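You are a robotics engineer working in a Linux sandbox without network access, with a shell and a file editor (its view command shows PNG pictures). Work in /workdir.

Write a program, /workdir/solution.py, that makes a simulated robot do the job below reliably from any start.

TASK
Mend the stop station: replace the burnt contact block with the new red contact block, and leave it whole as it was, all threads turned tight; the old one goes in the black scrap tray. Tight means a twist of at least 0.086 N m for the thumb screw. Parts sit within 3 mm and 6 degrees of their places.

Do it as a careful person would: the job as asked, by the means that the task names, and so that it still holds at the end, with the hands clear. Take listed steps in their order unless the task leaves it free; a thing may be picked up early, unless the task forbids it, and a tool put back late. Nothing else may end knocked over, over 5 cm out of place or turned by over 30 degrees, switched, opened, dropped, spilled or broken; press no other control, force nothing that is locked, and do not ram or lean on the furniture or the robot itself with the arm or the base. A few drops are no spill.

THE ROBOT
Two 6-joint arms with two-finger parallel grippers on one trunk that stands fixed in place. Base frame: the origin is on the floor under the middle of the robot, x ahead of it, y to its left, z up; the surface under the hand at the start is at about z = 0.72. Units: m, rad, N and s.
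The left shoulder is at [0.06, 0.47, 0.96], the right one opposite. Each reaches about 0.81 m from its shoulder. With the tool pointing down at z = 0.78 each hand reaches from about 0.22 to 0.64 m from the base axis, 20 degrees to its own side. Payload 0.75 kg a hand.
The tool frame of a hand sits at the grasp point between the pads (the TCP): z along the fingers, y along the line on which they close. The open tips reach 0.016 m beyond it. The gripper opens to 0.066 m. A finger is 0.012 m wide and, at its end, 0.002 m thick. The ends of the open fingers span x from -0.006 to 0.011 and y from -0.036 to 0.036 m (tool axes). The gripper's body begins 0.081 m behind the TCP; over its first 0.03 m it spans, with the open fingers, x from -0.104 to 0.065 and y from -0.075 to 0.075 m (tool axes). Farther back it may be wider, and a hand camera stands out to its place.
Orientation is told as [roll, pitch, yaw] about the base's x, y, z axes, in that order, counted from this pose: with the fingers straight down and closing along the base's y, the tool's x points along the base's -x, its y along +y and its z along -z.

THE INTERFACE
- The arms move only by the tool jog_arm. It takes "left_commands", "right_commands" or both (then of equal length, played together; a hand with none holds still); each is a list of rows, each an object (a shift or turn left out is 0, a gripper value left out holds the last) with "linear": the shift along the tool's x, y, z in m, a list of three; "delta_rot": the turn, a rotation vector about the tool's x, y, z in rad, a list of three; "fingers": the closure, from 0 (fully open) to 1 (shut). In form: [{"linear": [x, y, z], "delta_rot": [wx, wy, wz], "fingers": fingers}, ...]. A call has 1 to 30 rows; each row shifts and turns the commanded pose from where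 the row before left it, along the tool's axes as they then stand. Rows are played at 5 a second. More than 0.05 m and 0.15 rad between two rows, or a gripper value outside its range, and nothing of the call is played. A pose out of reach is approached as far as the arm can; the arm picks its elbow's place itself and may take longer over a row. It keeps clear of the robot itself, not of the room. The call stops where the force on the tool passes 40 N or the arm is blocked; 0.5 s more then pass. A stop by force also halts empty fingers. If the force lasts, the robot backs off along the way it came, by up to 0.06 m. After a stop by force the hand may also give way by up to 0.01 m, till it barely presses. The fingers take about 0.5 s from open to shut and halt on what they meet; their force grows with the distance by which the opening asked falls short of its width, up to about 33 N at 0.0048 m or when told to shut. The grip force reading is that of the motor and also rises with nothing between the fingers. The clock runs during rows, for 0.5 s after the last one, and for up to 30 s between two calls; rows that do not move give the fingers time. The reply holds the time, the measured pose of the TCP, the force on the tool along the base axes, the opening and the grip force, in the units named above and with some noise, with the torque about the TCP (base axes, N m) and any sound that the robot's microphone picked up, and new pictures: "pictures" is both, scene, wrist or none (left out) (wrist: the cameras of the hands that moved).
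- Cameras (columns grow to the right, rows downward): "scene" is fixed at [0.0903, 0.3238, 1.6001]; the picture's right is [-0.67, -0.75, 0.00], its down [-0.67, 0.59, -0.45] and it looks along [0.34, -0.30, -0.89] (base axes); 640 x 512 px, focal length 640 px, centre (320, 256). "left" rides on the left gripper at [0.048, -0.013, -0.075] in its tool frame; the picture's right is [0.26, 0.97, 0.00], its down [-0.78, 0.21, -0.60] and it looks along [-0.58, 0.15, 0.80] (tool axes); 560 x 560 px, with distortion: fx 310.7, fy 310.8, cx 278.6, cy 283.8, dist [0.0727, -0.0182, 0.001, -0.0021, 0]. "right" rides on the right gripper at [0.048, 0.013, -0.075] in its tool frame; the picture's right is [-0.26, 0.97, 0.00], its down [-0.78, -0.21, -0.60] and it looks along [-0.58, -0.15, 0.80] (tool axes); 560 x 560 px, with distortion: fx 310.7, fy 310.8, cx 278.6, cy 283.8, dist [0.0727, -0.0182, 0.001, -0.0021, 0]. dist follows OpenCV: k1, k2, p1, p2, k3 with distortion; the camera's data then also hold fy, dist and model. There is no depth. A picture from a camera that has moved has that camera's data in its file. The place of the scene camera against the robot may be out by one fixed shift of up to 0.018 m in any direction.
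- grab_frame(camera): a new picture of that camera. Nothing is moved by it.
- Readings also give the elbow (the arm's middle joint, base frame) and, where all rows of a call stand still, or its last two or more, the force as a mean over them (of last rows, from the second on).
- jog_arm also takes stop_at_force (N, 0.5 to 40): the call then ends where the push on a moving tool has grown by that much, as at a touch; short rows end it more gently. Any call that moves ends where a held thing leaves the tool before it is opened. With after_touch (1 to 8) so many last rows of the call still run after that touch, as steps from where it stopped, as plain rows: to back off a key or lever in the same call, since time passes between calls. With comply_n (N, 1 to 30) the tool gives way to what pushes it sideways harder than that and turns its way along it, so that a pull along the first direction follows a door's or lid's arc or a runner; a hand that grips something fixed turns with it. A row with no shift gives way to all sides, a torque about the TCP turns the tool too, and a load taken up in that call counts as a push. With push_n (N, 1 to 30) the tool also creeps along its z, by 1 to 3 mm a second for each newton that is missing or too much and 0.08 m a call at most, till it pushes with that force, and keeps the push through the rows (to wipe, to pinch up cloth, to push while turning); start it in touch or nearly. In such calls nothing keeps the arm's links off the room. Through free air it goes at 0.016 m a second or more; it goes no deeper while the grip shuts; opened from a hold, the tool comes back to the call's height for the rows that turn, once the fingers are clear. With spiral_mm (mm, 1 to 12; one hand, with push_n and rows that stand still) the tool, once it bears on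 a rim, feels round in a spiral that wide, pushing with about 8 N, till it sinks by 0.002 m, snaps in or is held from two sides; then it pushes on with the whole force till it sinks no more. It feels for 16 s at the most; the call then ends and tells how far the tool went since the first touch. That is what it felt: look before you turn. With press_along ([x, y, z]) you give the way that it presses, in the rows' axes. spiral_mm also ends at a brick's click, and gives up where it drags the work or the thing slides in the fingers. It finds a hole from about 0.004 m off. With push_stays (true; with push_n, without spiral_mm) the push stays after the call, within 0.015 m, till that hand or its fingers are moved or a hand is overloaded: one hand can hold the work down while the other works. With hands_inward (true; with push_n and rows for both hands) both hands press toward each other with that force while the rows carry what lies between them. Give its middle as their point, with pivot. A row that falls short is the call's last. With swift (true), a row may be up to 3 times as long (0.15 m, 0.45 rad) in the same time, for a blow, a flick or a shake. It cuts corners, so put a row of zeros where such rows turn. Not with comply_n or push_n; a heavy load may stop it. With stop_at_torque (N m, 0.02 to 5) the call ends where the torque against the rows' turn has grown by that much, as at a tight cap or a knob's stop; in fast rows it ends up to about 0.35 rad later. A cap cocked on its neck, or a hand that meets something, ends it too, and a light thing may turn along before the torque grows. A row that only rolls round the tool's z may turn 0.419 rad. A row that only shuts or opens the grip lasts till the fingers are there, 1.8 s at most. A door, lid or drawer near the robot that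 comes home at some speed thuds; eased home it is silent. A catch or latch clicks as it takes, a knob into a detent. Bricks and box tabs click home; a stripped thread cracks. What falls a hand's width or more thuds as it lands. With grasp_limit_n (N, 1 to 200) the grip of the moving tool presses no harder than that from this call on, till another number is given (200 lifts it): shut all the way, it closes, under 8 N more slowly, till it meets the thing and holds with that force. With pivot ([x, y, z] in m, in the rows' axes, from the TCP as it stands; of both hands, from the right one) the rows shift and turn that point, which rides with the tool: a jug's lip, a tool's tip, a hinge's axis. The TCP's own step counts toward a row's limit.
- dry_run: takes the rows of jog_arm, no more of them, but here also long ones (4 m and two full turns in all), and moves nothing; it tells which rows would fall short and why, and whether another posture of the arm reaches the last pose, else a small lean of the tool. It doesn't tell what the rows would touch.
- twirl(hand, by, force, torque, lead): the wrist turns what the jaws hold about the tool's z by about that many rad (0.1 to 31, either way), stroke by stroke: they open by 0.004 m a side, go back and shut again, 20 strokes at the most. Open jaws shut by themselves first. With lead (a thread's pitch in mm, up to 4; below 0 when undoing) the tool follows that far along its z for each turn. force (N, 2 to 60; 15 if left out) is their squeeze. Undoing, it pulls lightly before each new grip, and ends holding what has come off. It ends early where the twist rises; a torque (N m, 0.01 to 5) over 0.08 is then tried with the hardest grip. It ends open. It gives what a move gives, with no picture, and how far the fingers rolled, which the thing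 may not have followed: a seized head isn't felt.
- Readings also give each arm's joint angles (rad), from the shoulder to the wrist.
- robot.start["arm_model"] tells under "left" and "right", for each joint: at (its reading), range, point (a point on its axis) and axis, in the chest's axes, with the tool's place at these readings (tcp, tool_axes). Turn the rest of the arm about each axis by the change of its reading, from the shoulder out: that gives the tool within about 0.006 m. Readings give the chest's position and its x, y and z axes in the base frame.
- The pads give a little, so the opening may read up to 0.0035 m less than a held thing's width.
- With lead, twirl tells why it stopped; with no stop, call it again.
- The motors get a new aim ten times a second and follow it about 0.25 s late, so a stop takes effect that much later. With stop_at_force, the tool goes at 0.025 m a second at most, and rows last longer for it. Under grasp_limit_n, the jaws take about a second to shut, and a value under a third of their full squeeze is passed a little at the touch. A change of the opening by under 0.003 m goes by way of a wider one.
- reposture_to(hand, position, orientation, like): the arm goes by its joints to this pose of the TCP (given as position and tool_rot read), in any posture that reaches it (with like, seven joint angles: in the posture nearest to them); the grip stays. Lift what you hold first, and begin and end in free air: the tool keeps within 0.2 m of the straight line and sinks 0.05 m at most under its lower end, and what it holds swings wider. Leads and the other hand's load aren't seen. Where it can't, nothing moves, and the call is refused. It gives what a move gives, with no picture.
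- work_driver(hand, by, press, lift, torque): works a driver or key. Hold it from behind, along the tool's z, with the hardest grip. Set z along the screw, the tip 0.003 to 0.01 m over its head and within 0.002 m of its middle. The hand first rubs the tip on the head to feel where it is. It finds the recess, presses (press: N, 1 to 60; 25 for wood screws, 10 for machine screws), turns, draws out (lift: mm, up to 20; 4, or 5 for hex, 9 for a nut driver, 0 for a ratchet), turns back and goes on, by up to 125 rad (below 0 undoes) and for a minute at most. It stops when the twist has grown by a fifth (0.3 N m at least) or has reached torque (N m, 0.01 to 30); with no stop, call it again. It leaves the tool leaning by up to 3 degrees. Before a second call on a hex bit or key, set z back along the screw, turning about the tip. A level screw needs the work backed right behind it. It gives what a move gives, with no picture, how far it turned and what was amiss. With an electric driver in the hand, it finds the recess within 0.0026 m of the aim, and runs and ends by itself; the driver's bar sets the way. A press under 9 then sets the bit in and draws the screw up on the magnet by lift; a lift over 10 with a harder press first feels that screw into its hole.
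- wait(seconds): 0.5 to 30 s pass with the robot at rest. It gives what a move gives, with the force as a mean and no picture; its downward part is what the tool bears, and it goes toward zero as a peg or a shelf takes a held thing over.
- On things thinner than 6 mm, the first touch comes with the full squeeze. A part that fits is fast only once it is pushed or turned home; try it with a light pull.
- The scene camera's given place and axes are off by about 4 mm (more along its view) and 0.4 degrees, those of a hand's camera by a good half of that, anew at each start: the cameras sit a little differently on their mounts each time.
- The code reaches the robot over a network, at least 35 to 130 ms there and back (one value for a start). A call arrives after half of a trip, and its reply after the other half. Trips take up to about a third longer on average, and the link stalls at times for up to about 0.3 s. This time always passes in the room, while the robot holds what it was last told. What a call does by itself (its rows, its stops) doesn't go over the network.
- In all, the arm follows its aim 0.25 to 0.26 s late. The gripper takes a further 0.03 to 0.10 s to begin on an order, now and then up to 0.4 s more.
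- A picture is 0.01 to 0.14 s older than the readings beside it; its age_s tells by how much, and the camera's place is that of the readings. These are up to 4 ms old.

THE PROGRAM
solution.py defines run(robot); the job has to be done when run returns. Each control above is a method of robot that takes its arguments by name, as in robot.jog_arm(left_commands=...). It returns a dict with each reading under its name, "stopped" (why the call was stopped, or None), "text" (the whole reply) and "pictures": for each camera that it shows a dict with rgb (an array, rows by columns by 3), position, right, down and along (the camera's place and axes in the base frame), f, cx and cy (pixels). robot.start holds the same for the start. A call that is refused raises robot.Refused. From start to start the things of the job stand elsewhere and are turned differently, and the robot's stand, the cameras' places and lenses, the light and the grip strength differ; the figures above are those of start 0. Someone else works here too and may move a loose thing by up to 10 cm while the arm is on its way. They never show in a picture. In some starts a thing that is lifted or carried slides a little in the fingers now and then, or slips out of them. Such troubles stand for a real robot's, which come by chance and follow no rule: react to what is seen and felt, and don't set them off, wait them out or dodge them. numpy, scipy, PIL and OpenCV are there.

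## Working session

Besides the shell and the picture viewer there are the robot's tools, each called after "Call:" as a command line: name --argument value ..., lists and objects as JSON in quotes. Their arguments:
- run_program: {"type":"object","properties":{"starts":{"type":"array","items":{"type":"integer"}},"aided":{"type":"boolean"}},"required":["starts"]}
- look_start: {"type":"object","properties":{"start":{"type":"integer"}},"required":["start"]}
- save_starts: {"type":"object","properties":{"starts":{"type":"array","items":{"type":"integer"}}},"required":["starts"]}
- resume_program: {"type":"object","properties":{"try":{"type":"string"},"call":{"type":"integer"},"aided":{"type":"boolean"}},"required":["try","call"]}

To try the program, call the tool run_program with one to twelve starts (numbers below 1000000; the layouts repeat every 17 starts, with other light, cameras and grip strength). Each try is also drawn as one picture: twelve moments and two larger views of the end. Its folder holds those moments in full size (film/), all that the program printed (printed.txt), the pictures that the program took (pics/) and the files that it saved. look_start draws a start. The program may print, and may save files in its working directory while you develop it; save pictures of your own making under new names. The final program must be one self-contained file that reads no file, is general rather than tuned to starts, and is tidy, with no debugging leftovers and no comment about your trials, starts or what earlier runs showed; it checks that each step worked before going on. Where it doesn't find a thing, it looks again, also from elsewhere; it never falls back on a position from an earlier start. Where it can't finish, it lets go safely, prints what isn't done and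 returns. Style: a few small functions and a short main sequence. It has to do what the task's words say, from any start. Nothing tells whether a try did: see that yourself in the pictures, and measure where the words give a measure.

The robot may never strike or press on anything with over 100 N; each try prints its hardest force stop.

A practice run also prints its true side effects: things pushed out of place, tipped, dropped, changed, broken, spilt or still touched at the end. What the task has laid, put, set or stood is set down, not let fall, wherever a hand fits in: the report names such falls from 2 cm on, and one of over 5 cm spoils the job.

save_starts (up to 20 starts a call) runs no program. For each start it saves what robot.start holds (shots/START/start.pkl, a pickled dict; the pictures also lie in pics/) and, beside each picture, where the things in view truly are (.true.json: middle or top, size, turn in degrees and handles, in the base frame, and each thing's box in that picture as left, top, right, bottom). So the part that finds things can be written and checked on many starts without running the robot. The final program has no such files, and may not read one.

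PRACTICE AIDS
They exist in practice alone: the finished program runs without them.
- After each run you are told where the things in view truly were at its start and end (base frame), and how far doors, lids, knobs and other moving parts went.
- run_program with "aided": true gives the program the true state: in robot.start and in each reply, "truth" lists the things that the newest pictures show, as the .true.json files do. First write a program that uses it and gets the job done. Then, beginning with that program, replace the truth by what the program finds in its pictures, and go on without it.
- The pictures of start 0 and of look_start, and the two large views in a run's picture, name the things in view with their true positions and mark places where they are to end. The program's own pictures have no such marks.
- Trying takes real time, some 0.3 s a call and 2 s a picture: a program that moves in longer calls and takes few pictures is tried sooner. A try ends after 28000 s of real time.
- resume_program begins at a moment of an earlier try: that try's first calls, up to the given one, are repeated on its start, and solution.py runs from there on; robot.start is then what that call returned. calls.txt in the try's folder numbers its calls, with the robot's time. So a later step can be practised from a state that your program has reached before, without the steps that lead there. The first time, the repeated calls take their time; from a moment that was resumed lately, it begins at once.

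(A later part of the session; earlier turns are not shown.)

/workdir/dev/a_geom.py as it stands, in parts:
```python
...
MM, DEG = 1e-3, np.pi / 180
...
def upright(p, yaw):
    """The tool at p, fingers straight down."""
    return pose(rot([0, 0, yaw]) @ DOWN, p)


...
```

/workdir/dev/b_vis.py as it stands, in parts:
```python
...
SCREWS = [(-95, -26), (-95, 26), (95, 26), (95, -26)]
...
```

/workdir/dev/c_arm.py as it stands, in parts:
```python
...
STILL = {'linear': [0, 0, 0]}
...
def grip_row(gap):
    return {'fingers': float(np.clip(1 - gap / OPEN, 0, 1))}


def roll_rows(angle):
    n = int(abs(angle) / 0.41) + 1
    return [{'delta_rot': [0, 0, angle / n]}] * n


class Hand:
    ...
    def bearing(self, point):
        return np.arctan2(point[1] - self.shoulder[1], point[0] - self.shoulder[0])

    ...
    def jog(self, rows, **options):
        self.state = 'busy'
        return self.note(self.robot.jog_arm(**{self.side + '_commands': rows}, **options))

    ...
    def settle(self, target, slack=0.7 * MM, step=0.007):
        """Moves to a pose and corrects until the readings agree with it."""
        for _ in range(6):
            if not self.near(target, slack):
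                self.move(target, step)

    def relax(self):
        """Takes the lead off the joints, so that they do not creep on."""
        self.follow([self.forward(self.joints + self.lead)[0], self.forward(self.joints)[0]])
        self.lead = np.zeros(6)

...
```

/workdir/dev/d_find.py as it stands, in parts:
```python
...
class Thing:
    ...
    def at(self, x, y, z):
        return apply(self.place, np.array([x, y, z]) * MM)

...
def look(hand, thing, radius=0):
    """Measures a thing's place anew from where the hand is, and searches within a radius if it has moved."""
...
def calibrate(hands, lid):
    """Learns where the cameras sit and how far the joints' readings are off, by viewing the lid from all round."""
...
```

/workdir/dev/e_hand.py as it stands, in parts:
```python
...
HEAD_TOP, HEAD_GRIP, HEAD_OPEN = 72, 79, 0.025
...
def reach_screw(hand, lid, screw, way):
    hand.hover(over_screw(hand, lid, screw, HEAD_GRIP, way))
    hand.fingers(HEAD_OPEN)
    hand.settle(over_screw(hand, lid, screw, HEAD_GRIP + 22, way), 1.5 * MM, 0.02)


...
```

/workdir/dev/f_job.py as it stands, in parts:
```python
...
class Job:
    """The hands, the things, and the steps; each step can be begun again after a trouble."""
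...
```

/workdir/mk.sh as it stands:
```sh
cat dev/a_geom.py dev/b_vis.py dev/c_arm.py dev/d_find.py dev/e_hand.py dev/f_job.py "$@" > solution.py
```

```bash
cd /workdir && grep -B1 "press right" runs/02[67]_*/log.txt | grep -v '^--' | cut -c6-120 | head -24; echo; awk '/STEP 14/,/STEP 15/' runs/027_start18/log.txt | cut -c1-150 | sed -n '5,36p'; echo;  awk '/STEP 15/,/STEP 16/' runs/027_start74/log.txt | cut -c1-150| sed -n '5,36p'; grep -B5 -A3 "lost the screw" runs/027_start74/log.txt | cut -c1-170
```

```text
026_start0/log.txt- 697.5     move [-0.7  0.5  1.3  0.1 -0.   0.3] [-7.6, -11.9, 6.2]
026_start0/log.txt: 700.1   press right 8 [ 2.4  4.7 -0.5  1.1 -0.6 -0. ] [-2.9, -4.6, 9.8] z 51.0
026_start11/log.txt- 737.0     move [-1.2  0.8  1.1 -0.1  0.1  0.1] [-4.2, -6.2, 7.6]
026_start11/log.txt: 739.5   press right 8 [ 2.   2.5 -0.4  0.6 -0.5 -0.2] [-7.4, -9.7, 14.5] z 51.2
026_start11/log.txt- 819.0   look 80 r tray 0.97 [ 0.1  0.2  1.6 -0.  -0.  -0.1] at [ 0.479 -0.123  0.723] 79 true 
026_start11/log.txt: 825.8   press right 4 [ 0.2  0.1 -0.   0.2 -0.   0. ] [-2.0, -1.7, 8.5] z 5.8
026_start11/log.txt- 852.4   cheapest new block [ 0.336 -0.068] 32 cost 0.939 of 32
026_start11/log.txt: 862.3   press right 4 [ 0.7  0.7 -2.   0.   0.2 -0.2] [-6.7, -9.5, 8.9] z -0.1
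026_start3/log.txt- 826.7     move [ 0.5 -0.1  0.8 -0.  -0.  -0.2] [-9.9, -11.9, 6.9]
026_start3/log.txt: 829.3   press right 8 [ 1.8  6.5 -0.5  1.1 -0.5 -0.1] [-7.6, -7.1, 11.1] z 50.2
026_start9/log.txt- 707.1     move [ 0.6  1.4  0.6  0.2 -0.2  0. ] [1.5, 2.8, 4.4]
026_start9/log.txt: 709.8   press right 8 [ 0.6  2.2 -0.5  0.9 -0.2  0. ] [-3.0, -3.4, 13.0] z 48.9
026_start9/log.txt- 794.7   look 80 r tray 0.72 [-0.9 -0.3  0.4 -0.   0.   0.3] at [ 0.432 -0.182  0.721] -88 true 
026_start9/log.txt: 801.2   press right 4 [ 0.4  0.3  0.   0.1 -0.1  0.2] [-6.5, -4.3, 8.5] z 6.2
027_start110/log.txt- 859.5     move [ 1.5  0.8  1.5  0.5 -0.1 -0.3] [-1.4, -1.8, 2.7]
027_start110/log.txt: 862.1   press right 8 [ 0.4  0.9 -0.8  0.2 -0.3  0.1] [-8.2, -8.8, 13.8] z 51.4
027_start110/log.txt- 960.6   cheapest new block [ 0.344 -0.012] 32 cost 0.840 of 205
027_start110/log.txt: 970.0   press right 4 [ 1.1  1.7 -0.2  0.4 -0.2 -0. ] [-3.0, -6.6, 7.6] z 1.0
027_start129/log.txt- 811.2     move [ 0.5  0.7  0.7 -0.   0.  -0. ] [-8.3, -6.9, 7.4]
027_start129/log.txt: 813.8   press right 8 [ 1.4  1.6 -0.3  0.4 -0.1 -0.1] [-7.4, -7.2, 11.2] z 50.2
027_start18/log.txt- 737.8     move [ 1.3  0.9  1.1  0.4 -0.4  0.1] [0.9, 0.8, 4.8]
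027_start18/log.txt: 740.3   press right 8 [ 1.5  1.7 -0.6  0.5  0.1 -0.3] [-3.7, -5.3, 12.6] z 50.9
027_start18/log.txt- 834.4   look 80 r tray 0.95 [ 0.6 -0.3  1.8 -0.  -0.   0.1] at [ 0.408 -0.148  0.723] 24 true 
027_start18/log.txt: 841.0   press right 4 [ 0.4  0.4 -0.2  0.1 -0.1 -0. ] [-0.6, 1.0, 6.5] z 5.4

 931.7   grasp left plate gap 55.4 off [ 1.5  0.4  0.6 -0.2 -0.5  0. ] lean 0
 936.2   held 92 l plate 0.87 [ 0.5 -1.7 -0.4  0.1  0.2  0.1] gap 55.4 true [0.356, 0.483, 0.804] 0.0 tilt 1
 945.9   held 93 l plate 1.00 [ 0.5 -0.3 -0.6  0.4 -0.   0.1] gap 55.4 true [0.348, 0.067, 0.812] -74.0 tilt 1
 945.9   look 93 l base 0.99 [-0.2 -0.8  0.1  0.2 -0.3  0.2] at [0.346 0.07  0.72 ] -73 true [0.346, 0.075, 0.741] -74.0 tilt 0
 951.4   held 94 l plate 1.00 kept gap 55.4 true [0.348, 0.066, 0.775] -74.0 tilt 1
 951.4   look 94 l base 1.00 [0. 0. 0. 0. 0. 0.] at [0.346 0.07  0.72 ] -73 true [0.346, 0.075, 0.741] -74.0 tilt 0
 958.3     move [ 0.7 -1.4  0.7 -0.4 -0.3 -0.1] [2.7, -3.0, -2.4]
 960.5     move [-0.3 -0.5  2.  -0.1  0.1 -0.2] [-4.9, 6.2, 0.4]
 962.2     move [ 0.8 -1.7  3.3 -0.6 -0.2 -0.2] [1.7, -1.9, 3.0]
 962.2 TROUBLE the plate jams on its way in
 969.0   held 95 l plate 1.00 kept gap 55.4 true [0.348, 0.065, 0.813] -74.0 tilt 1
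 969.0   look 95 l base 0.99 [ 0.   0.2 -0.1  0.  -0.  -0.1] at [0.346 0.07  0.72 ] -73 true [0.346, 0.075, 0.741] -74.0 tilt 0
 975.7   held 96 l plate 1.00 kept gap 55.4 true [0.348, 0.066, 0.774] -74.0 tilt 1
 975.7   look 96 l base 1.00 [0. 0. 0. 0. 0. 0.] at [0.346 0.07  0.72 ] -73 true [0.346, 0.075, 0.741] -74.0 tilt 0
 984.0     move [ 0.3  0.5 -0.7 -0.1 -0.1  0.1] [-3.4, 4.0, 1.9]
 985.4     move [0.4 0.4 0.8 0.2 0.1 0.1] [-7.6, 10.8, 1.9]
 987.1     move [ 0.8 -0.1  0.8 -0.2 -0.2  0.1] [1.4, -2.4, 3.6]
 988.3     move [-0.2  0.3  0.1 -0.1  0.2 -0.2] [-5.7, 6.6, 2.3]
 989.5     move [ 0.3 -0.   0.5 -0.1 -0.  -0.2] [-0.6, 0.9, 2.6]
 990.8     move [-0.2  0.7 -1.   0.   0.1  0.2] [-3.1, 5.4, 2.7]
 991.7     move [ 0.1 -0.   0.1  0.   0.  -0.1] [-4.6, 6.1, 3.4]
 993.5     move [ 0.5 -0.1  0.3  0.  -0.2  0.1] [0.6, -0.2, 6.2]
 996.1   press left 4 [ 0.1 -0.1 -0.2 -0.1 -0.  -0. ] [-0.6, 1.4, 8.1] z -0.0
1000.0   look 97 l plate 1.00 [-1.2  0.5  0.3 -0.2  0.8 -0.1] at [0.345 0.07  0.72 ] -73 true [0.348, 0.067, 0.761] -74.0 tilt 0
1000.0 STEP 15 fit_lid [] real 1080 cpu 44

 990.6   grasp left lid gap 29.7 off [ 0.1  0.  -0.   0.1 -0.  -0.4] lean 0
 995.3   held 103 l lid 0.83 [ 0.2  0.2 -0.1 -0.1  0.3  0. ] gap 29.7 true [0.422, 0.324, 0.816] -178.0 tilt 0
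1001.3   held 104 l lid 0.89 kept gap 29.7 true [0.471, 0.103, 0.816] -147.0 tilt 1
1001.3   look 104 l base 1.00 [-2.3  0.2 -1.6 -0.1 -0.1  0.5] at [0.415 0.175 0.719] -146 true [0.429, 0.18, 0.741] -147.0 tilt 0
1013.4     move [ 0.7  1.  -0.6 -0.  -0.3 -0.1] [10.0, -8.4, -7.2]
1015.0     move [-0.   1.7  1.1  0.1 -0.1 -0.1] [-4.7, 3.7, -5.9]
1016.4     move [ 1.8 -1.1  4.4 -0.2 -0.5  0. ] [-7.9, 5.9, -1.5]
1016.4 TROUBLE the lid jams on its way in
1024.9   held 105 l lid 0.90 kept gap 29.7 true [0.47, 0.101, 0.815] -146.0 tilt 0
1024.9   look 105 l base 1.00 [-0.3  0.1 -0.1  0.   0.  -0.2] at [0.415 0.176 0.719] -146 true [0.429, 0.18, 0.741] -147.0 tilt 0
1037.5     move [-0.4  0.1 -0.1 -0.1 -0.2 -0.3] [2.2, -1.7, -0.4]
1038.7     move [-0.9  0.2 -0.4 -0.   0.  -0.1] [-5.4, 3.5, -0.8]
1039.9     move [ 0.9 -0.8  0.3 -0.2 -0.2  0.2] [-6.2, 4.4, -0.3]
1041.9     move [-0.2 -0.2  0.5 -0.1 -0.2 -0.2] [1.2, -1.4, -0.3]
1043.3     move [ 0.4 -0.2  0.4  0.  -0.1 -0.2] [-4.8, 4.0, 0.2]
1045.0     move [ 0.2 -0.9  0.9 -0.1 -0.2 -0.1] [0.8, -0.5, 0.8]
1046.2     move [ 0.5 -0.8  1.  -0.1 -0.2  0. ] [1.0, -0.4, 1.4]
1047.5     move [-0.1 -0.4 -2.  -0.1 -0.1  0. ] [-2.5, 2.6, -0.1]
1049.9     move [ 0.6 -1.3  1.4  0.1 -0.   0. ] [-6.4, 5.6, -2.5]
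1052.9     move [ 0.8 -0.7  0.5  0.  -0.2  0. ] [2.7, -2.0, 6.7]
1055.4   press left 5 [-0.  -0.  -0.  -0.1 -0.1 -0. ] [2.4, -2.0, 6.3] z -0.3
1059.4   look 106 l lid 0.93 [ 0.   0.1  0.4  0.1 -0.   0. ] at [0.416 0.175 0.72 ] -146 true [0.42, 0.174, 0.764] -147.0 tilt 0
1059.4 STEP 16 tighten [(-95, -26)] real 1174 cpu 46
1548.3     twist [-0.2, -0.22, 0.15] gap 14.6 grip 33
1552.1   stroke 5.48 Tz 0.08
1553.0   look 149 l lid 0.94 [-0.1  0.8  0.1  0.   0.  -0.4] at [0.412 0.184 0.721] -146 true [0.416, 0.182, 0.764] -146.0 tilt 0
1556.5     ! left  stopped in row 9 (left hand): the held thing left the tool; the commanded pose is now the measured one
1556.5     twist [-0.02, -0.03, 0.02] gap 0.0 grip 24
1556.5 TROUBLE the fingers lost the screw
1565.2   look 150 l lid 0.92 [ 5.3 -5.  -0.6 -0.3 -0.2  2.9] at [0.418 0.179 0.72 ] -143 true [0.421, 0.177, 0.764] -143.0 tilt 0
1565.2   screw_rise 0.0 view 150
1575.1   look 151 l lid 0.95 [-0.8  0.3  0.6  0.3  0.2  0.1] at [0.417 0.179 0.721] -143 true [0.421, 0.177, 0.764] -143.0 tilt 0
```

```bash
cd /workdir && for s in 18 74 110; do awk '/STEP 16/,/STEP 20/' runs/027_start$s/log.txt | awk '/ ! /{printf "!r%s ",$7} /twist/{gsub("]","",$5); printf "T%s/%s ",$5,$7} /stroke/{printf "a%s | ",$3} /rise/{printf "RISE %s ",$3} /STEP/{print ""}' | sed 's/\(T-\?0.0[0-5]\?\/1[0-9.]* a5.[45][0-9]\? | \)/. /g'; done; awk '/STEP 19/,/STEP 20/' runs/027_start74/log.txt | grep look | cut -c1-140
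```

```text
RISE 5.0 . . T0.09/14.8 a5.48 | T0.06/14.5 a5.48 | T0.12/14.4 a5.49 | T0.08/14.6 a5.49 | !r16 T-0.13/14.3 a5.40 | !r3 T-0.19/14.6 a0.08 | !r10 T-0.22/14.5 a2.67 | !r5 T-0.04/14.6 a1.00 | RISE 0.0 
RISE 4.75 T0.08/14.7 a5.49 | . T0.07/14.6 a5.49 | . . T0.09/14.4 a5.49 | T0.19/14.6 a5.48 | !r3 T-0.19/14.7 a0.22 | !r4 T-0.08/14.6 a0.45 | RISE 0.0 
RISE 5.25 . T0.08/14.2 a5.49 | . . . . T0.14/14.5 a5.48 | !r4 T-0.05/14.4 a0.20 | !r4 T-0.06/14.4 a0.23 | RISE 0.5 
RISE 6.0 . . . . . . !r15 T-0.15/14.7 a5.25 | !r4 T-0.22/14.6 a0.21 | RISE 1.25 

RISE 4.0 . . . T0.11/14.9 a5.48 | T0.08/14.2 a5.48 | . T0.21/14.3 a5.47 | !r4 T-0.04/14.4 a0.41 | !r9 T-0.14/14.7 a2.44 | !r6 T-0.19/14.2 a1.29 | RISE -0.25 
RISE 5.25 T0.1/14.7 a5.49 | . . . T-0.07/14.4 a5.50 | . !r16 . !r4 T-0.12/14.7 a0.65 | !r4 T-0.05/14.6 a0.26 | RISE 0.5 
RISE 5.5 . T0.1/14.6 a5.49 | . T0.08/14.3 a5.49 | . . T0.09/14.5 a5.48 | !r3 T-0.19/14.6 a0.07 | !r4 T-0.24/14.7 a0.89 | RISE 0.75 
RISE 4.75 T0.09/14.5 a5.49 | . . T0.09/14.6 a5.50 | . . T0.15/14.6 a5.48 | !r9 T0.02/0.0 RISE 0.0 !r3 T-0.08/14.6 a0.13 | !r3 T-0.06/14.6 a0.11 | RISE -0.25 

RISE 4.5 . . . T0.07/14.5 a5.49 | . . T0.17/14.4 a5.47 | !r8 T-0.25/14.3 a2.15 | !r3 T-0.12/14.7 a0.11 | RISE 0.0 
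RISE 4.75 T0.11/14.5 a5.49 | . T0.06/14.6 a5.50 | T0.08/14.4 a5.49 | . . !r16 . !r4 T-0.15/14.3 a0.90 | !r4 T-0.09/14.5 a0.38 | RISE -0.25 
RISE 5.5 . . T0.06/14.6 a5.49 | . T0.06/14.8 a5.49 | . !r16 T-0.19/14.5 a5.37 | !r3 T-0.17/14.5 a0.12 | !r3 T-0.12/14.6 a0.15 | RISE 0.75 
RISE 5.5 . . . . T0.07/14.6 a5.49 | . !r16 . !r3 T-0.09/14.5 a0.11 | !r4 T-0.15/14.3 a0.82 | RISE 0.5 
1450.9   look 141 l lid 0.93 [ 0.9  0.1 -0.2 -0.5 -0.   0.1] at [0.414 0.182 0.72 ] -144 true [0.417, 0.18, 0.764] -145.0 tilt 0
1458.7   look 142 l lid 0.99 [-0.4  0.   1.   0.4  0.1 -0.1] at [0.414 0.182 0.721] -144 true [0.417, 0.18, 0.764] -145.0 tilt 0
1473.3   look 143 l lid 0.93 [ 0.1  0.5 -0.1 -0.1  0.  -0.2] at [0.414 0.182 0.72 ] -145 true [0.417, 0.18, 0.764] -145.0 tilt 0
1489.8   look 144 l lid 0.95 [-0.6 -0.1 -0.1  0.1 -0.1 -0.1] at [0.413 0.182 0.72 ] -145 true [0.417, 0.18, 0.764] -145.0 tilt 0
1502.0   look 145 l lid 0.94 [-0.6  0.   0.1 -0.1  0.1 -0.3] at [0.412 0.182 0.72 ] -145 true [0.416, 0.181, 0.764] -145.0 tilt 0
1517.4   look 146 l lid 0.93 [ 0.2  0.3 -0.1 -0.   0.  -0.1] at [0.413 0.183 0.72 ] -145 true [0.416, 0.181, 0.764] -146.0 tilt 0
1529.4   look 147 l lid 0.92 [-0.   0.2  0.2  0.1 -0.  -0.1] at [0.413 0.183 0.721] -145 true [0.416, 0.181, 0.764] -146.0 tilt 0
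1541.5   look 148 l lid 0.93 [-0.3  0.3 -0.2 -0.  -0.  -0.2] at [0.412 0.183 0.72 ] -146 true [0.416, 0.181, 0.764] -146.0 tilt 0
1553.0   look 149 l lid 0.94 [-0.1  0.8  0.1  0.   0.  -0.4] at [0.412 0.184 0.721] -146 true [0.416, 0.182, 0.764] -146.0 tilt 0
1565.2   look 150 l lid 0.92 [ 5.3 -5.  -0.6 -0.3 -0.2  2.9] at [0.418 0.179 0.72 ] -143 true [0.421, 0.177, 0.764] -143.0 tilt 0
1575.1   look 151 l lid 0.95 [-0.8  0.3  0.6  0.3  0.2  0.1] at [0.417 0.179 0.721] -143 true [0.421, 0.177, 0.764] -143.0 tilt 0
1583.6   look 152 l lid 0.92 [-0.1  0.  -0.1  0.   0.  -0.1] at [0.417 0.179 0.72 ] -143 true [0.421, 0.177, 0.764] -143.0 tilt 0
1595.4   look 153 l lid 0.92 [ 0.4 -0.4 -0.7 -0.3 -0.2  0. ] at [0.417 0.179 0.72 ] -143 true [0.42, 0.177, 0.764] -143.0 tilt 0
```

```bash
cd /workdir && cat > dev/x_tw.py <<'EOF'

def run(robot):
    job=Job(robot); job.calibrate(); h,lid=job.left,job.lid; screw=SCREWS[0]; f=open('tw.txt','w')
    def rep(tag,r):
        ts=[t for t in r['truth'] if t['name']=='thumb screw']; p=lid.at(*screw,0)
        t=min(ts,key=lambda t:np.linalg.norm(np.array(t['centre'])[:2]-p[:2])); L=[t for t in r['truth'] if t['name']=='stop station lid'][0]
        print(tag,'j %.1f'%np.degrees(h.joints[5]),'T',r['left_wrist_torque'][2],'screw',t['yaw']-L['yaw'],'lid',L['yaw'],'grip',r['left_gripper_force'],r.get('heard') or '',(r['stopped'] or '')[:20],file=f,flush=True)
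    def go(tag,rows,**k): rep(tag,h.jog(rows+[STILL]*3,pictures='wrist',**k))
    reach_screw(h,lid,screw,1); look(h,lid); p=lid.at(*screw,HEAD_GRIP); h.settle(upright(p,h.bearing(p)),.9*MM); h.relax()
    go('free+',roll_rows(.1)); go('free+',roll_rows(.1)); go('free-',roll_rows(-.1)); go('free-',roll_rows(-.1))
    go('grip',[grip_row(0)],grasp_limit_n=30)
    for _ in range(16): go('undo',roll_rows(-.07))
    for _ in range(30): go('tight',roll_rows(.07))
    for _ in range(8): go('undo',roll_rows(-.07))
    for _ in range(4):
        go('open',[grip_row(HEAD_OPEN)]); look(h,lid); h.settle(upright(lid.at(*screw,HEAD_GRIP),h.bearing(p)+1),.9*MM); h.relax(); go('wound',[])
        go('stop',[grip_row(0)]+roll_rows(3),grasp_limit_n=30,stop_at_torque=.1)
    for _ in range(3):
        go('open',[grip_row(HEAD_OPEN)]); look(h,lid); h.settle(upright(lid.at(*screw,HEAD_GRIP),h.bearing(p)+1),.9*MM); h.relax(); go('wound',[])
        go('proof',[grip_row(0)]+roll_rows(.15)*5,grasp_limit_n=30)
    go('open',[grip_row(HEAD_OPEN)])
EOF
sh mk.sh dev/x_tw.py
```

```text
(no output)
```

Call:
run_program --starts '[0,18]' --aided true

```text
start 0: the program ran to its end; ended at 274 s after 160 calls; force stops 0; side effects: none; picture: runs/029_start0/film.png
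truly, at the start (base frame, m): stop station base middle [0.372, 0.187, 0.741], turned -113.0 degrees; stop station lid middle [0.368, 0.179, 0.764], turned -113.0 degrees; red contact block middle [0.361, -0.006, 0.735], turned -170.0 degrees; red button head middle [0.387, 0.225, 0.789], turned -113.0 degrees; green button head middle [0.368, 0.179, 0.784], turned -113.0 degrees; blue button head middle [0.349, 0.133, 0.784], turned -113.0 degrees; thumb screw middle [0.381, 0.277, 0.762], turned -113.0 degrees; thumb screw middle [0.429, 0.257, 0.762], turned -113.0 degrees; thumb screw middle [0.308, 0.101, 0.762], turned -113.0 degrees; thumb screw middle [0.356, 0.081, 0.762], turned -113.0 degrees; black scrap tray top [0.459, -0.04, 0.724], turned -104.0 degrees; screw stand middle [0.42, 0.345, 0.744], turned -90.0 degrees; circuit board middle [0.58, 0.28, 0.729], turned -86.0 degrees; small white cup middle [0.58, 0.5, 0.759], turned -90.0 degrees; battery pack middle [0.62, 0.4, 0.731], turned -80.0 degrees; hex key middle [0.655, 0.24, 0.722], turned -85.0 degrees
truly, at the end (base frame, m): stop station base middle [0.373, 0.188, 0.741], turned -113.0 degrees; stop station lid middle [0.369, 0.179, 0.764], turned -113.0 degrees; red contact block middle [0.361, -0.006, 0.735], turned -170.0 degrees; red button head middle [0.389, 0.225, 0.789], turned -113.0 degrees; green button head middle [0.369, 0.179, 0.784], turned -113.0 degrees; blue button head middle [0.35, 0.133, 0.784], turned -113.0 degrees; thumb screw middle [0.383, 0.277, 0.762], turned -150.0 degrees; thumb screw middle [0.43, 0.257, 0.762], turned -113.0 degrees; thumb screw middle [0.308, 0.102, 0.762], turned -113.0 degrees; thumb screw middle [0.356, 0.082, 0.762], turned -113.0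 degrees; black scrap tray top [0.459, -0.04, 0.724], turned -104.0 degrees; screw stand middle [0.42, 0.345, 0.744], turned -90.0 degrees; circuit board middle [0.58, 0.28, 0.729], turned -86.0 degrees; test button middle [0.592, 0.11, 0.772], slid to -0.0 (shut 0.0, open 0.004); battery pack middle [0.62, 0.4, 0.731], turned -80.0 degrees; hex key middle [0.655, 0.24, 0.722], turned -85.0 degrees
truly, parts that move: flash button slides from 0 (shut) to 4 (open) mm: -0 at the start, -0 to -0 on the way, -0 at the end; test button slides from 0 (shut) to 4 (open) mm: -0 at the start, -0 to -0 on the way, -0 at the end; tester lid clamp turns from 0 (shut) to 90 (open) degrees: 90 at the start, 90 to 90 on the way, 90 at the end

start 18: the program ran to its end; ended at 264 s after 150 calls; force stops 0; side effects: none; picture: runs/029_start18/film.png
truly, at the start (base frame, m): stop station base middle [0.351, 0.075, 0.741], turned -73.0 degrees; stop station lid middle [0.353, 0.066, 0.764], turned -73.0 degrees; red contact block middle [0.461, 0.065, 0.735], turned -133.0 degrees; red button head middle [0.339, 0.114, 0.789], turned -73.0 degrees; green button head middle [0.353, 0.066, 0.784], turned -73.0 degrees; blue button head middle [0.368, 0.018, 0.784], turned -73.0 degrees; thumb screw middle [0.301, 0.15, 0.762], turned -73.0 degrees; thumb screw middle [0.351, 0.165, 0.762], turned -73.0 degrees; thumb screw middle [0.355, -0.032, 0.762], turned -73.0 degrees; thumb screw middle [0.405, -0.018, 0.762], turned -73.0 degrees; black scrap tray top [0.41, -0.149, 0.724], turned -157.0 degrees; black scrap tray middle [0.41, -0.149, 0.732], turned -157.0 degrees; screw stand middle [0.42, 0.245, 0.744], turned -90.0 degrees; flash button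 middle [0.592, -0.04, 0.772], slid to -0.0 (shut 0.0, open 0.004); test button middle [0.592, 0.01, 0.772], slid to -0.0 (shut 0.0, open 0.004); circuit board middle [0.58, 0.18, 0.729], turned -86.0 degrees
truly, at the end (base frame, m): stop station base middle [0.35, 0.075, 0.741], turned -73.0 degrees; stop station lid middle [0.352, 0.067, 0.764], turned -73.0 degrees; red contact block middle [0.461, 0.065, 0.735], turned -133.0 degrees; red button head middle [0.338, 0.115, 0.789], turned -73.0 degrees; green button head middle [0.352, 0.067, 0.784], turned -73.0 degrees; blue button head middle [0.366, 0.019, 0.784], turned -73.0 degrees; thumb screw middle [0.3, 0.15, 0.762], turned -111.0 degrees; thumb screw middle [0.354, -0.032, 0.762], turned -73.0 degrees; thumb screw middle [0.404, -0.017, 0.762], turned -73.0 degrees; black scrap tray top [0.41, -0.149, 0.724], turned -157.0 degrees; screw stand middle [0.42, 0.245, 0.744], turned -90.0 degrees; circuit board middle [0.58, 0.18, 0.729], turned -86.0 degrees; test button middle [0.592, 0.01, 0.772], slid to -0.0 (shut 0.0, open 0.004); black scrap tray middle [0.41, -0.149, 0.732], turned -157.0 degrees; flash button middle [0.592, -0.04, 0.772], slid to -0.0 (shut 0.0, open 0.004); hex key middle [0.655, 0.14, 0.722], turned -85.0 degrees
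truly, parts that move: flash button slides from 0 (shut) to 4 (open) mm: -0 at the start, -0 to -0 on the way, -0 at the end; test button slides from 0 (shut) to 4 (open) mm: -0 at the start, -0 to -0 on the way, -0 at the end; tester lid clamp turns from 0 (shut) to 90 (open) degrees: 90 at the start, 90 to 90 on the way, 90 at the end
```

```bash
cd /workdir && paste <(cut -c1-52 runs/029_start0/tw.txt | sed 's/ grip / g/') <(cut -c1-52 runs/029_start18/tw.txt| cut -d' ' -f2- | sed 's/ grip / g/') | sed 's/ lid -[0-9.]*//g; s/screw /s/g'
```

```text
free+ j -7.3 T 0.02 s0.0 g0.1  	j -4.5 T 0.02 s0.0 g0.0  
free+ j -13.0 T 0.09 s0.0 g0.1  	j -10.6 T -0.04 s0.0 g0.1  
free- j -8.1 T -0.08 s0.0 g0.1  	j -4.9 T 0.05 s0.0 g0.1  
free- j -2.9 T -0.06 s0.0 g0.0  	j 0.8 T -0.07 s0.0 g0.0  
grip j -2.2 T 0.06 s0.0 g32.9  	j 0.8 T 0.01 s0.0 g33.6  
undo j 1.0 T -0.13 s4.0 g32.8  	j 4.7 T -0.05 s4.0 g33.2  
undo j 5.3 T -0.1 s8.0 g33.1  	j 8.7 T -0.06 s8.0 g33.0  
undo j 9.5 T 0.02 s12.0 g32.6  	j 12.9 T 0.03 s12.0 g33.1  
undo j 13.2 T -0.04 s16.0 g33.0 	j 16.7 T 0.02 s16.0 g33.1  
undo j 18.1 T 0.05 s21.0 g33.0  	j 20.9 T 0.05 s20.0 g33.1  
undo j 21.6 T -0.07 s25.0 g33.1 	j 24.6 T -0.11 s23.0 g32.6  
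undo j 25.0 T -0.1 s28.0 g33.2  	j 28.8 T -0.01 s28.0 g32.9  
undo j 29.3 T -0.08 s32.0 g32.8 	j 32.9 T -0.04 s32.0 g33.0  
undo j 33.2 T -0.08 s36.0 g33.3 	j 37.0 T -0.08 s36.0 g33.5  
undo j 37.4 T -0.08 s40.0 g32.8 	j 40.9 T -0.06 s40.0 g32.9  
undo j 42.2 T 0.05 s45.0 g33.0  	j 44.8 T -0.11 s44.0 g33.2  
undo j 45.3 T -0.06 s48.0 g33.4 	j 49.0 T 0.0 s48.0 g32.9  
undo j 49.4 T -0.12 s53.0 g32.9 	j 53.0 T 0.0 s52.0 g32.7  
undo j 53.4 T -0.12 s57.0 g33.1 	j 56.8 T -0.13 s56.0 g32.8  
undo j 57.8 T 0.03 s61.0 g33.1  	j 60.9 T -0.05 s60.0 g33.7  
undo j 61.5 T -0.08 s65.0 g32.7 	j 64.8 T -0.09 s64.0 g33.3  
tight j 58.2 T 0.08 s61.0 g32.5 	j 61.2 T -0.01 s60.0 g33.2 
tight j 54.8 T 0.12 s58.0 g32.9 	j 56.7 T -0.08 s56.0 g32.9 
tight j 49.9 T -0.03 s53.0 g33.3	j 53.1 T 0.06 s53.0 g33.5  
tight j 46.8 T 0.1 s50.0 g33.0  	j 49.0 T -0.01 s48.0 g33.4 
tight j 42.4 T 0.09 s46.0 g32.9 	j 44.8 T 0.02 s44.0 g33.4  
tight j 38.8 T 0.1 s42.0 g33.2  	j 41.1 T -0.06 s40.0 g32.6 
tight j 33.9 T -0.04 s38.0 g33.0	j 37.0 T -0.08 s36.0 g33.3 
tight j 30.5 T 0.13 s34.0 g32.9 	j 32.6 T -0.02 s32.0 g32.8 
tight j 26.7 T 0.12 s30.0 g32.9 	j 29.3 T 0.09 s29.0 g33.0  
tight j 22.7 T 0.13 s27.0 g32.9 	j 25.1 T -0.01 s24.0 g32.9 
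tight j 18.5 T 0.1 s22.0 g32.9  	j 20.9 T -0.03 s20.0 g32.7 
tight j 14.3 T 0.08 s19.0 g33.1 	j 16.9 T -0.02 s17.0 g32.7 
tight j 10.9 T 0.05 s15.0 g32.8 	j 12.9 T -0.03 s13.0 g32.9 
tight j 6.8 T 0.08 s11.0 g33.7  	j 9.2 T 0.01 s9.0 g33.2  
tight j 2.5 T 0.11 s7.0 g32.6  	j 4.8 T -0.01 s4.0 g32.6  
tight j -1.1 T 0.09 s3.0 g33.4  	j 0.9 T -0.03 s1.0 g32.9  
tight j -5.2 T 0.09 s-1.0 g33.0 	j -2.9 T 0.03 s-3.0 g32.6  
tight j -10.1 T 0.03 s-5.0 g33.3	j -6.9 T -0.03 s-7.0 g33.8 
tight j -13.8 T 0.14 s-9.0 g33.0	j -10.5 T 0.11 s-11.0 g32.8
tight j -17.6 T 0.14 s-13.0 g32.	j -14.3 T 0.02 s-13.0 g32.9
tight j -21.7 T 0.09 s-17.0 g32.	j -18.4 T 0.01 s-17.0 g32.9
tight j -25.3 T 0.23 s-21.0 g32.	j -22.7 T 0.04 s-17.0 g33.1
tight j -29.1 T 0.17 s-24.0 g32.	j -26.1 T 0.07 s-20.0 g32.4
tight j -33.1 T 0.2 s-27.0 g33.2	j -30.5 T 0.06 s-22.0 g32.9
tight j -37.0 T 0.22 s-29.0 g32.	j -34.0 T 0.09 s-25.0 g33.5
tight j -41.0 T 0.25 s-31.0 g32.	j -38.0 T 0.12 s-28.0 g32.8
tight j -44.8 T 0.15 s-33.0 g32.	j -42.1 T 0.14 s-30.0 g33.5
tight j -48.4 T 0.22 s-35.0 g33.	j -45.7 T 0.15 s-32.0 g32.9
tight j -52.9 T 0.21 s-36.0 g32.	j -50.3 T 0.14 s-33.0 g32.9
tight j -57.3 T 0.17 s-36.0 g33.	j -53.8 T 0.21 s-34.0 g33.1
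undo j -55.7 T -0.25 s-34.0 g33.	j -51.9 T -0.1 s-34.0 g33.0 
undo j -51.3 T -0.17 s-30.0 g32.	j -47.8 T -0.11 s-33.0 g33.2
undo j -47.0 T -0.22 s-26.0 g33.	j -43.5 T -0.08 s-33.0 g32.9
undo j -43.1 T -0.15 s-22.0 g33.	j -39.4 T -0.09 s-32.0 g32.8
undo j -39.3 T -0.16 s-18.0 g33.	j -35.8 T -0.13 s-31.0 g32.9
undo j -35.2 T -0.1 s-14.0 g33.2	j -31.5 T -0.12 s-27.0 g32.8
undo j -31.1 T -0.09 s-10.0 g33.	j -28.0 T -0.16 s-23.0 g32.9
undo j -26.8 T -0.14 s-6.0 g32.5	j -23.7 T -0.06 s-19.0 g32.6
open j -25.9 T 0.04 s-5.0 g0.0  	j -23.3 T -0.05 s-19.0 g0.2 
wound j 55.6 T 0.01 s-5.0 g0.1  	j 58.9 T -0.05 s-19.0 g0.1 
stop j -114.5 T -0.06 s-38.0 g32	j 6.2 T -0.12 s-34.0 g32.9  
open j -114.8 T -0.03 s-38.0 g0.	j 6.6 T -0.08 s-33.0 g0.1  
wound j 55.4 T 0.06 s-38.0 g0.1 	j 58.8 T -0.04 s-33.0 g0.1 
stop j -81.6 T -0.33 s-36.0 g33.	j 22.2 T -0.19 s-24.0 g33.2 
open j -79.9 T -0.11 s-35.0 g0.1	j 23.2 T 0.01 s-23.0 g0.1  
wound j 55.2 T 0.04 s-35.0 g0.0 	j 59.2 T 0.03 s-23.0 g0.1  
stop j -0.3 T -0.19 s-36.0 g32.6	j -78.5 T -0.06 s-28.0 g33.0
open j 0.4 T -0.08 s-36.0 g0.0  	j -76.5 T 0.0 s-28.0 g0.0  
wound j 55.3 T -0.06 s-36.0 g0.0	j 58.5 T -0.03 s-28.0 g0.0 
stop j 42.3 T -0.2 s-21.0 g32.7 	j 23.7 T -0.26 s-35.0 g33.2 
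open j 43.0 T -0.08 s-21.0 g0.1 	j 25.3 T 0.0 s-35.0 g0.1  
wound j 55.3 T -0.06 s-21.0 g0.1	j 59.1 T 0.02 s-35.0 g0.0  
proof j 13.5 T 0.19 s-35.0 g33.2	j 17.2 T 0.14 s-36.0 g32.8 
open j 12.7 T 0.06 s-35.0 g0.1  	j 16.7 T 0.09 s-36.0 g0.0  
wound j 55.3 T 0.07 s-35.0 g0.0 	j 58.9 T -0.03 s-36.0 g0.0 
proof j 13.5 T 0.25 s-36.0 g32.7	j 17.5 T 0.21 s-37.0 g33.0 
open j 12.6 T 0.07 s-36.0 g0.1  	j 16.6 T 0.11 s-37.0 g0.1  
wound j 54.6 T -0.03 s-36.0 g0.0	j 58.2 T -0.04 s-37.0 g0.1 
proof j 13.3 T 0.21 s-37.0 g32.8	j 16.8 T 0.27 s-38.0 g33.3 
open j 12.6 T 0.08 s-37.0 g0.1  	j 15.9 T 0.09 s-38.0 g0.0  
```

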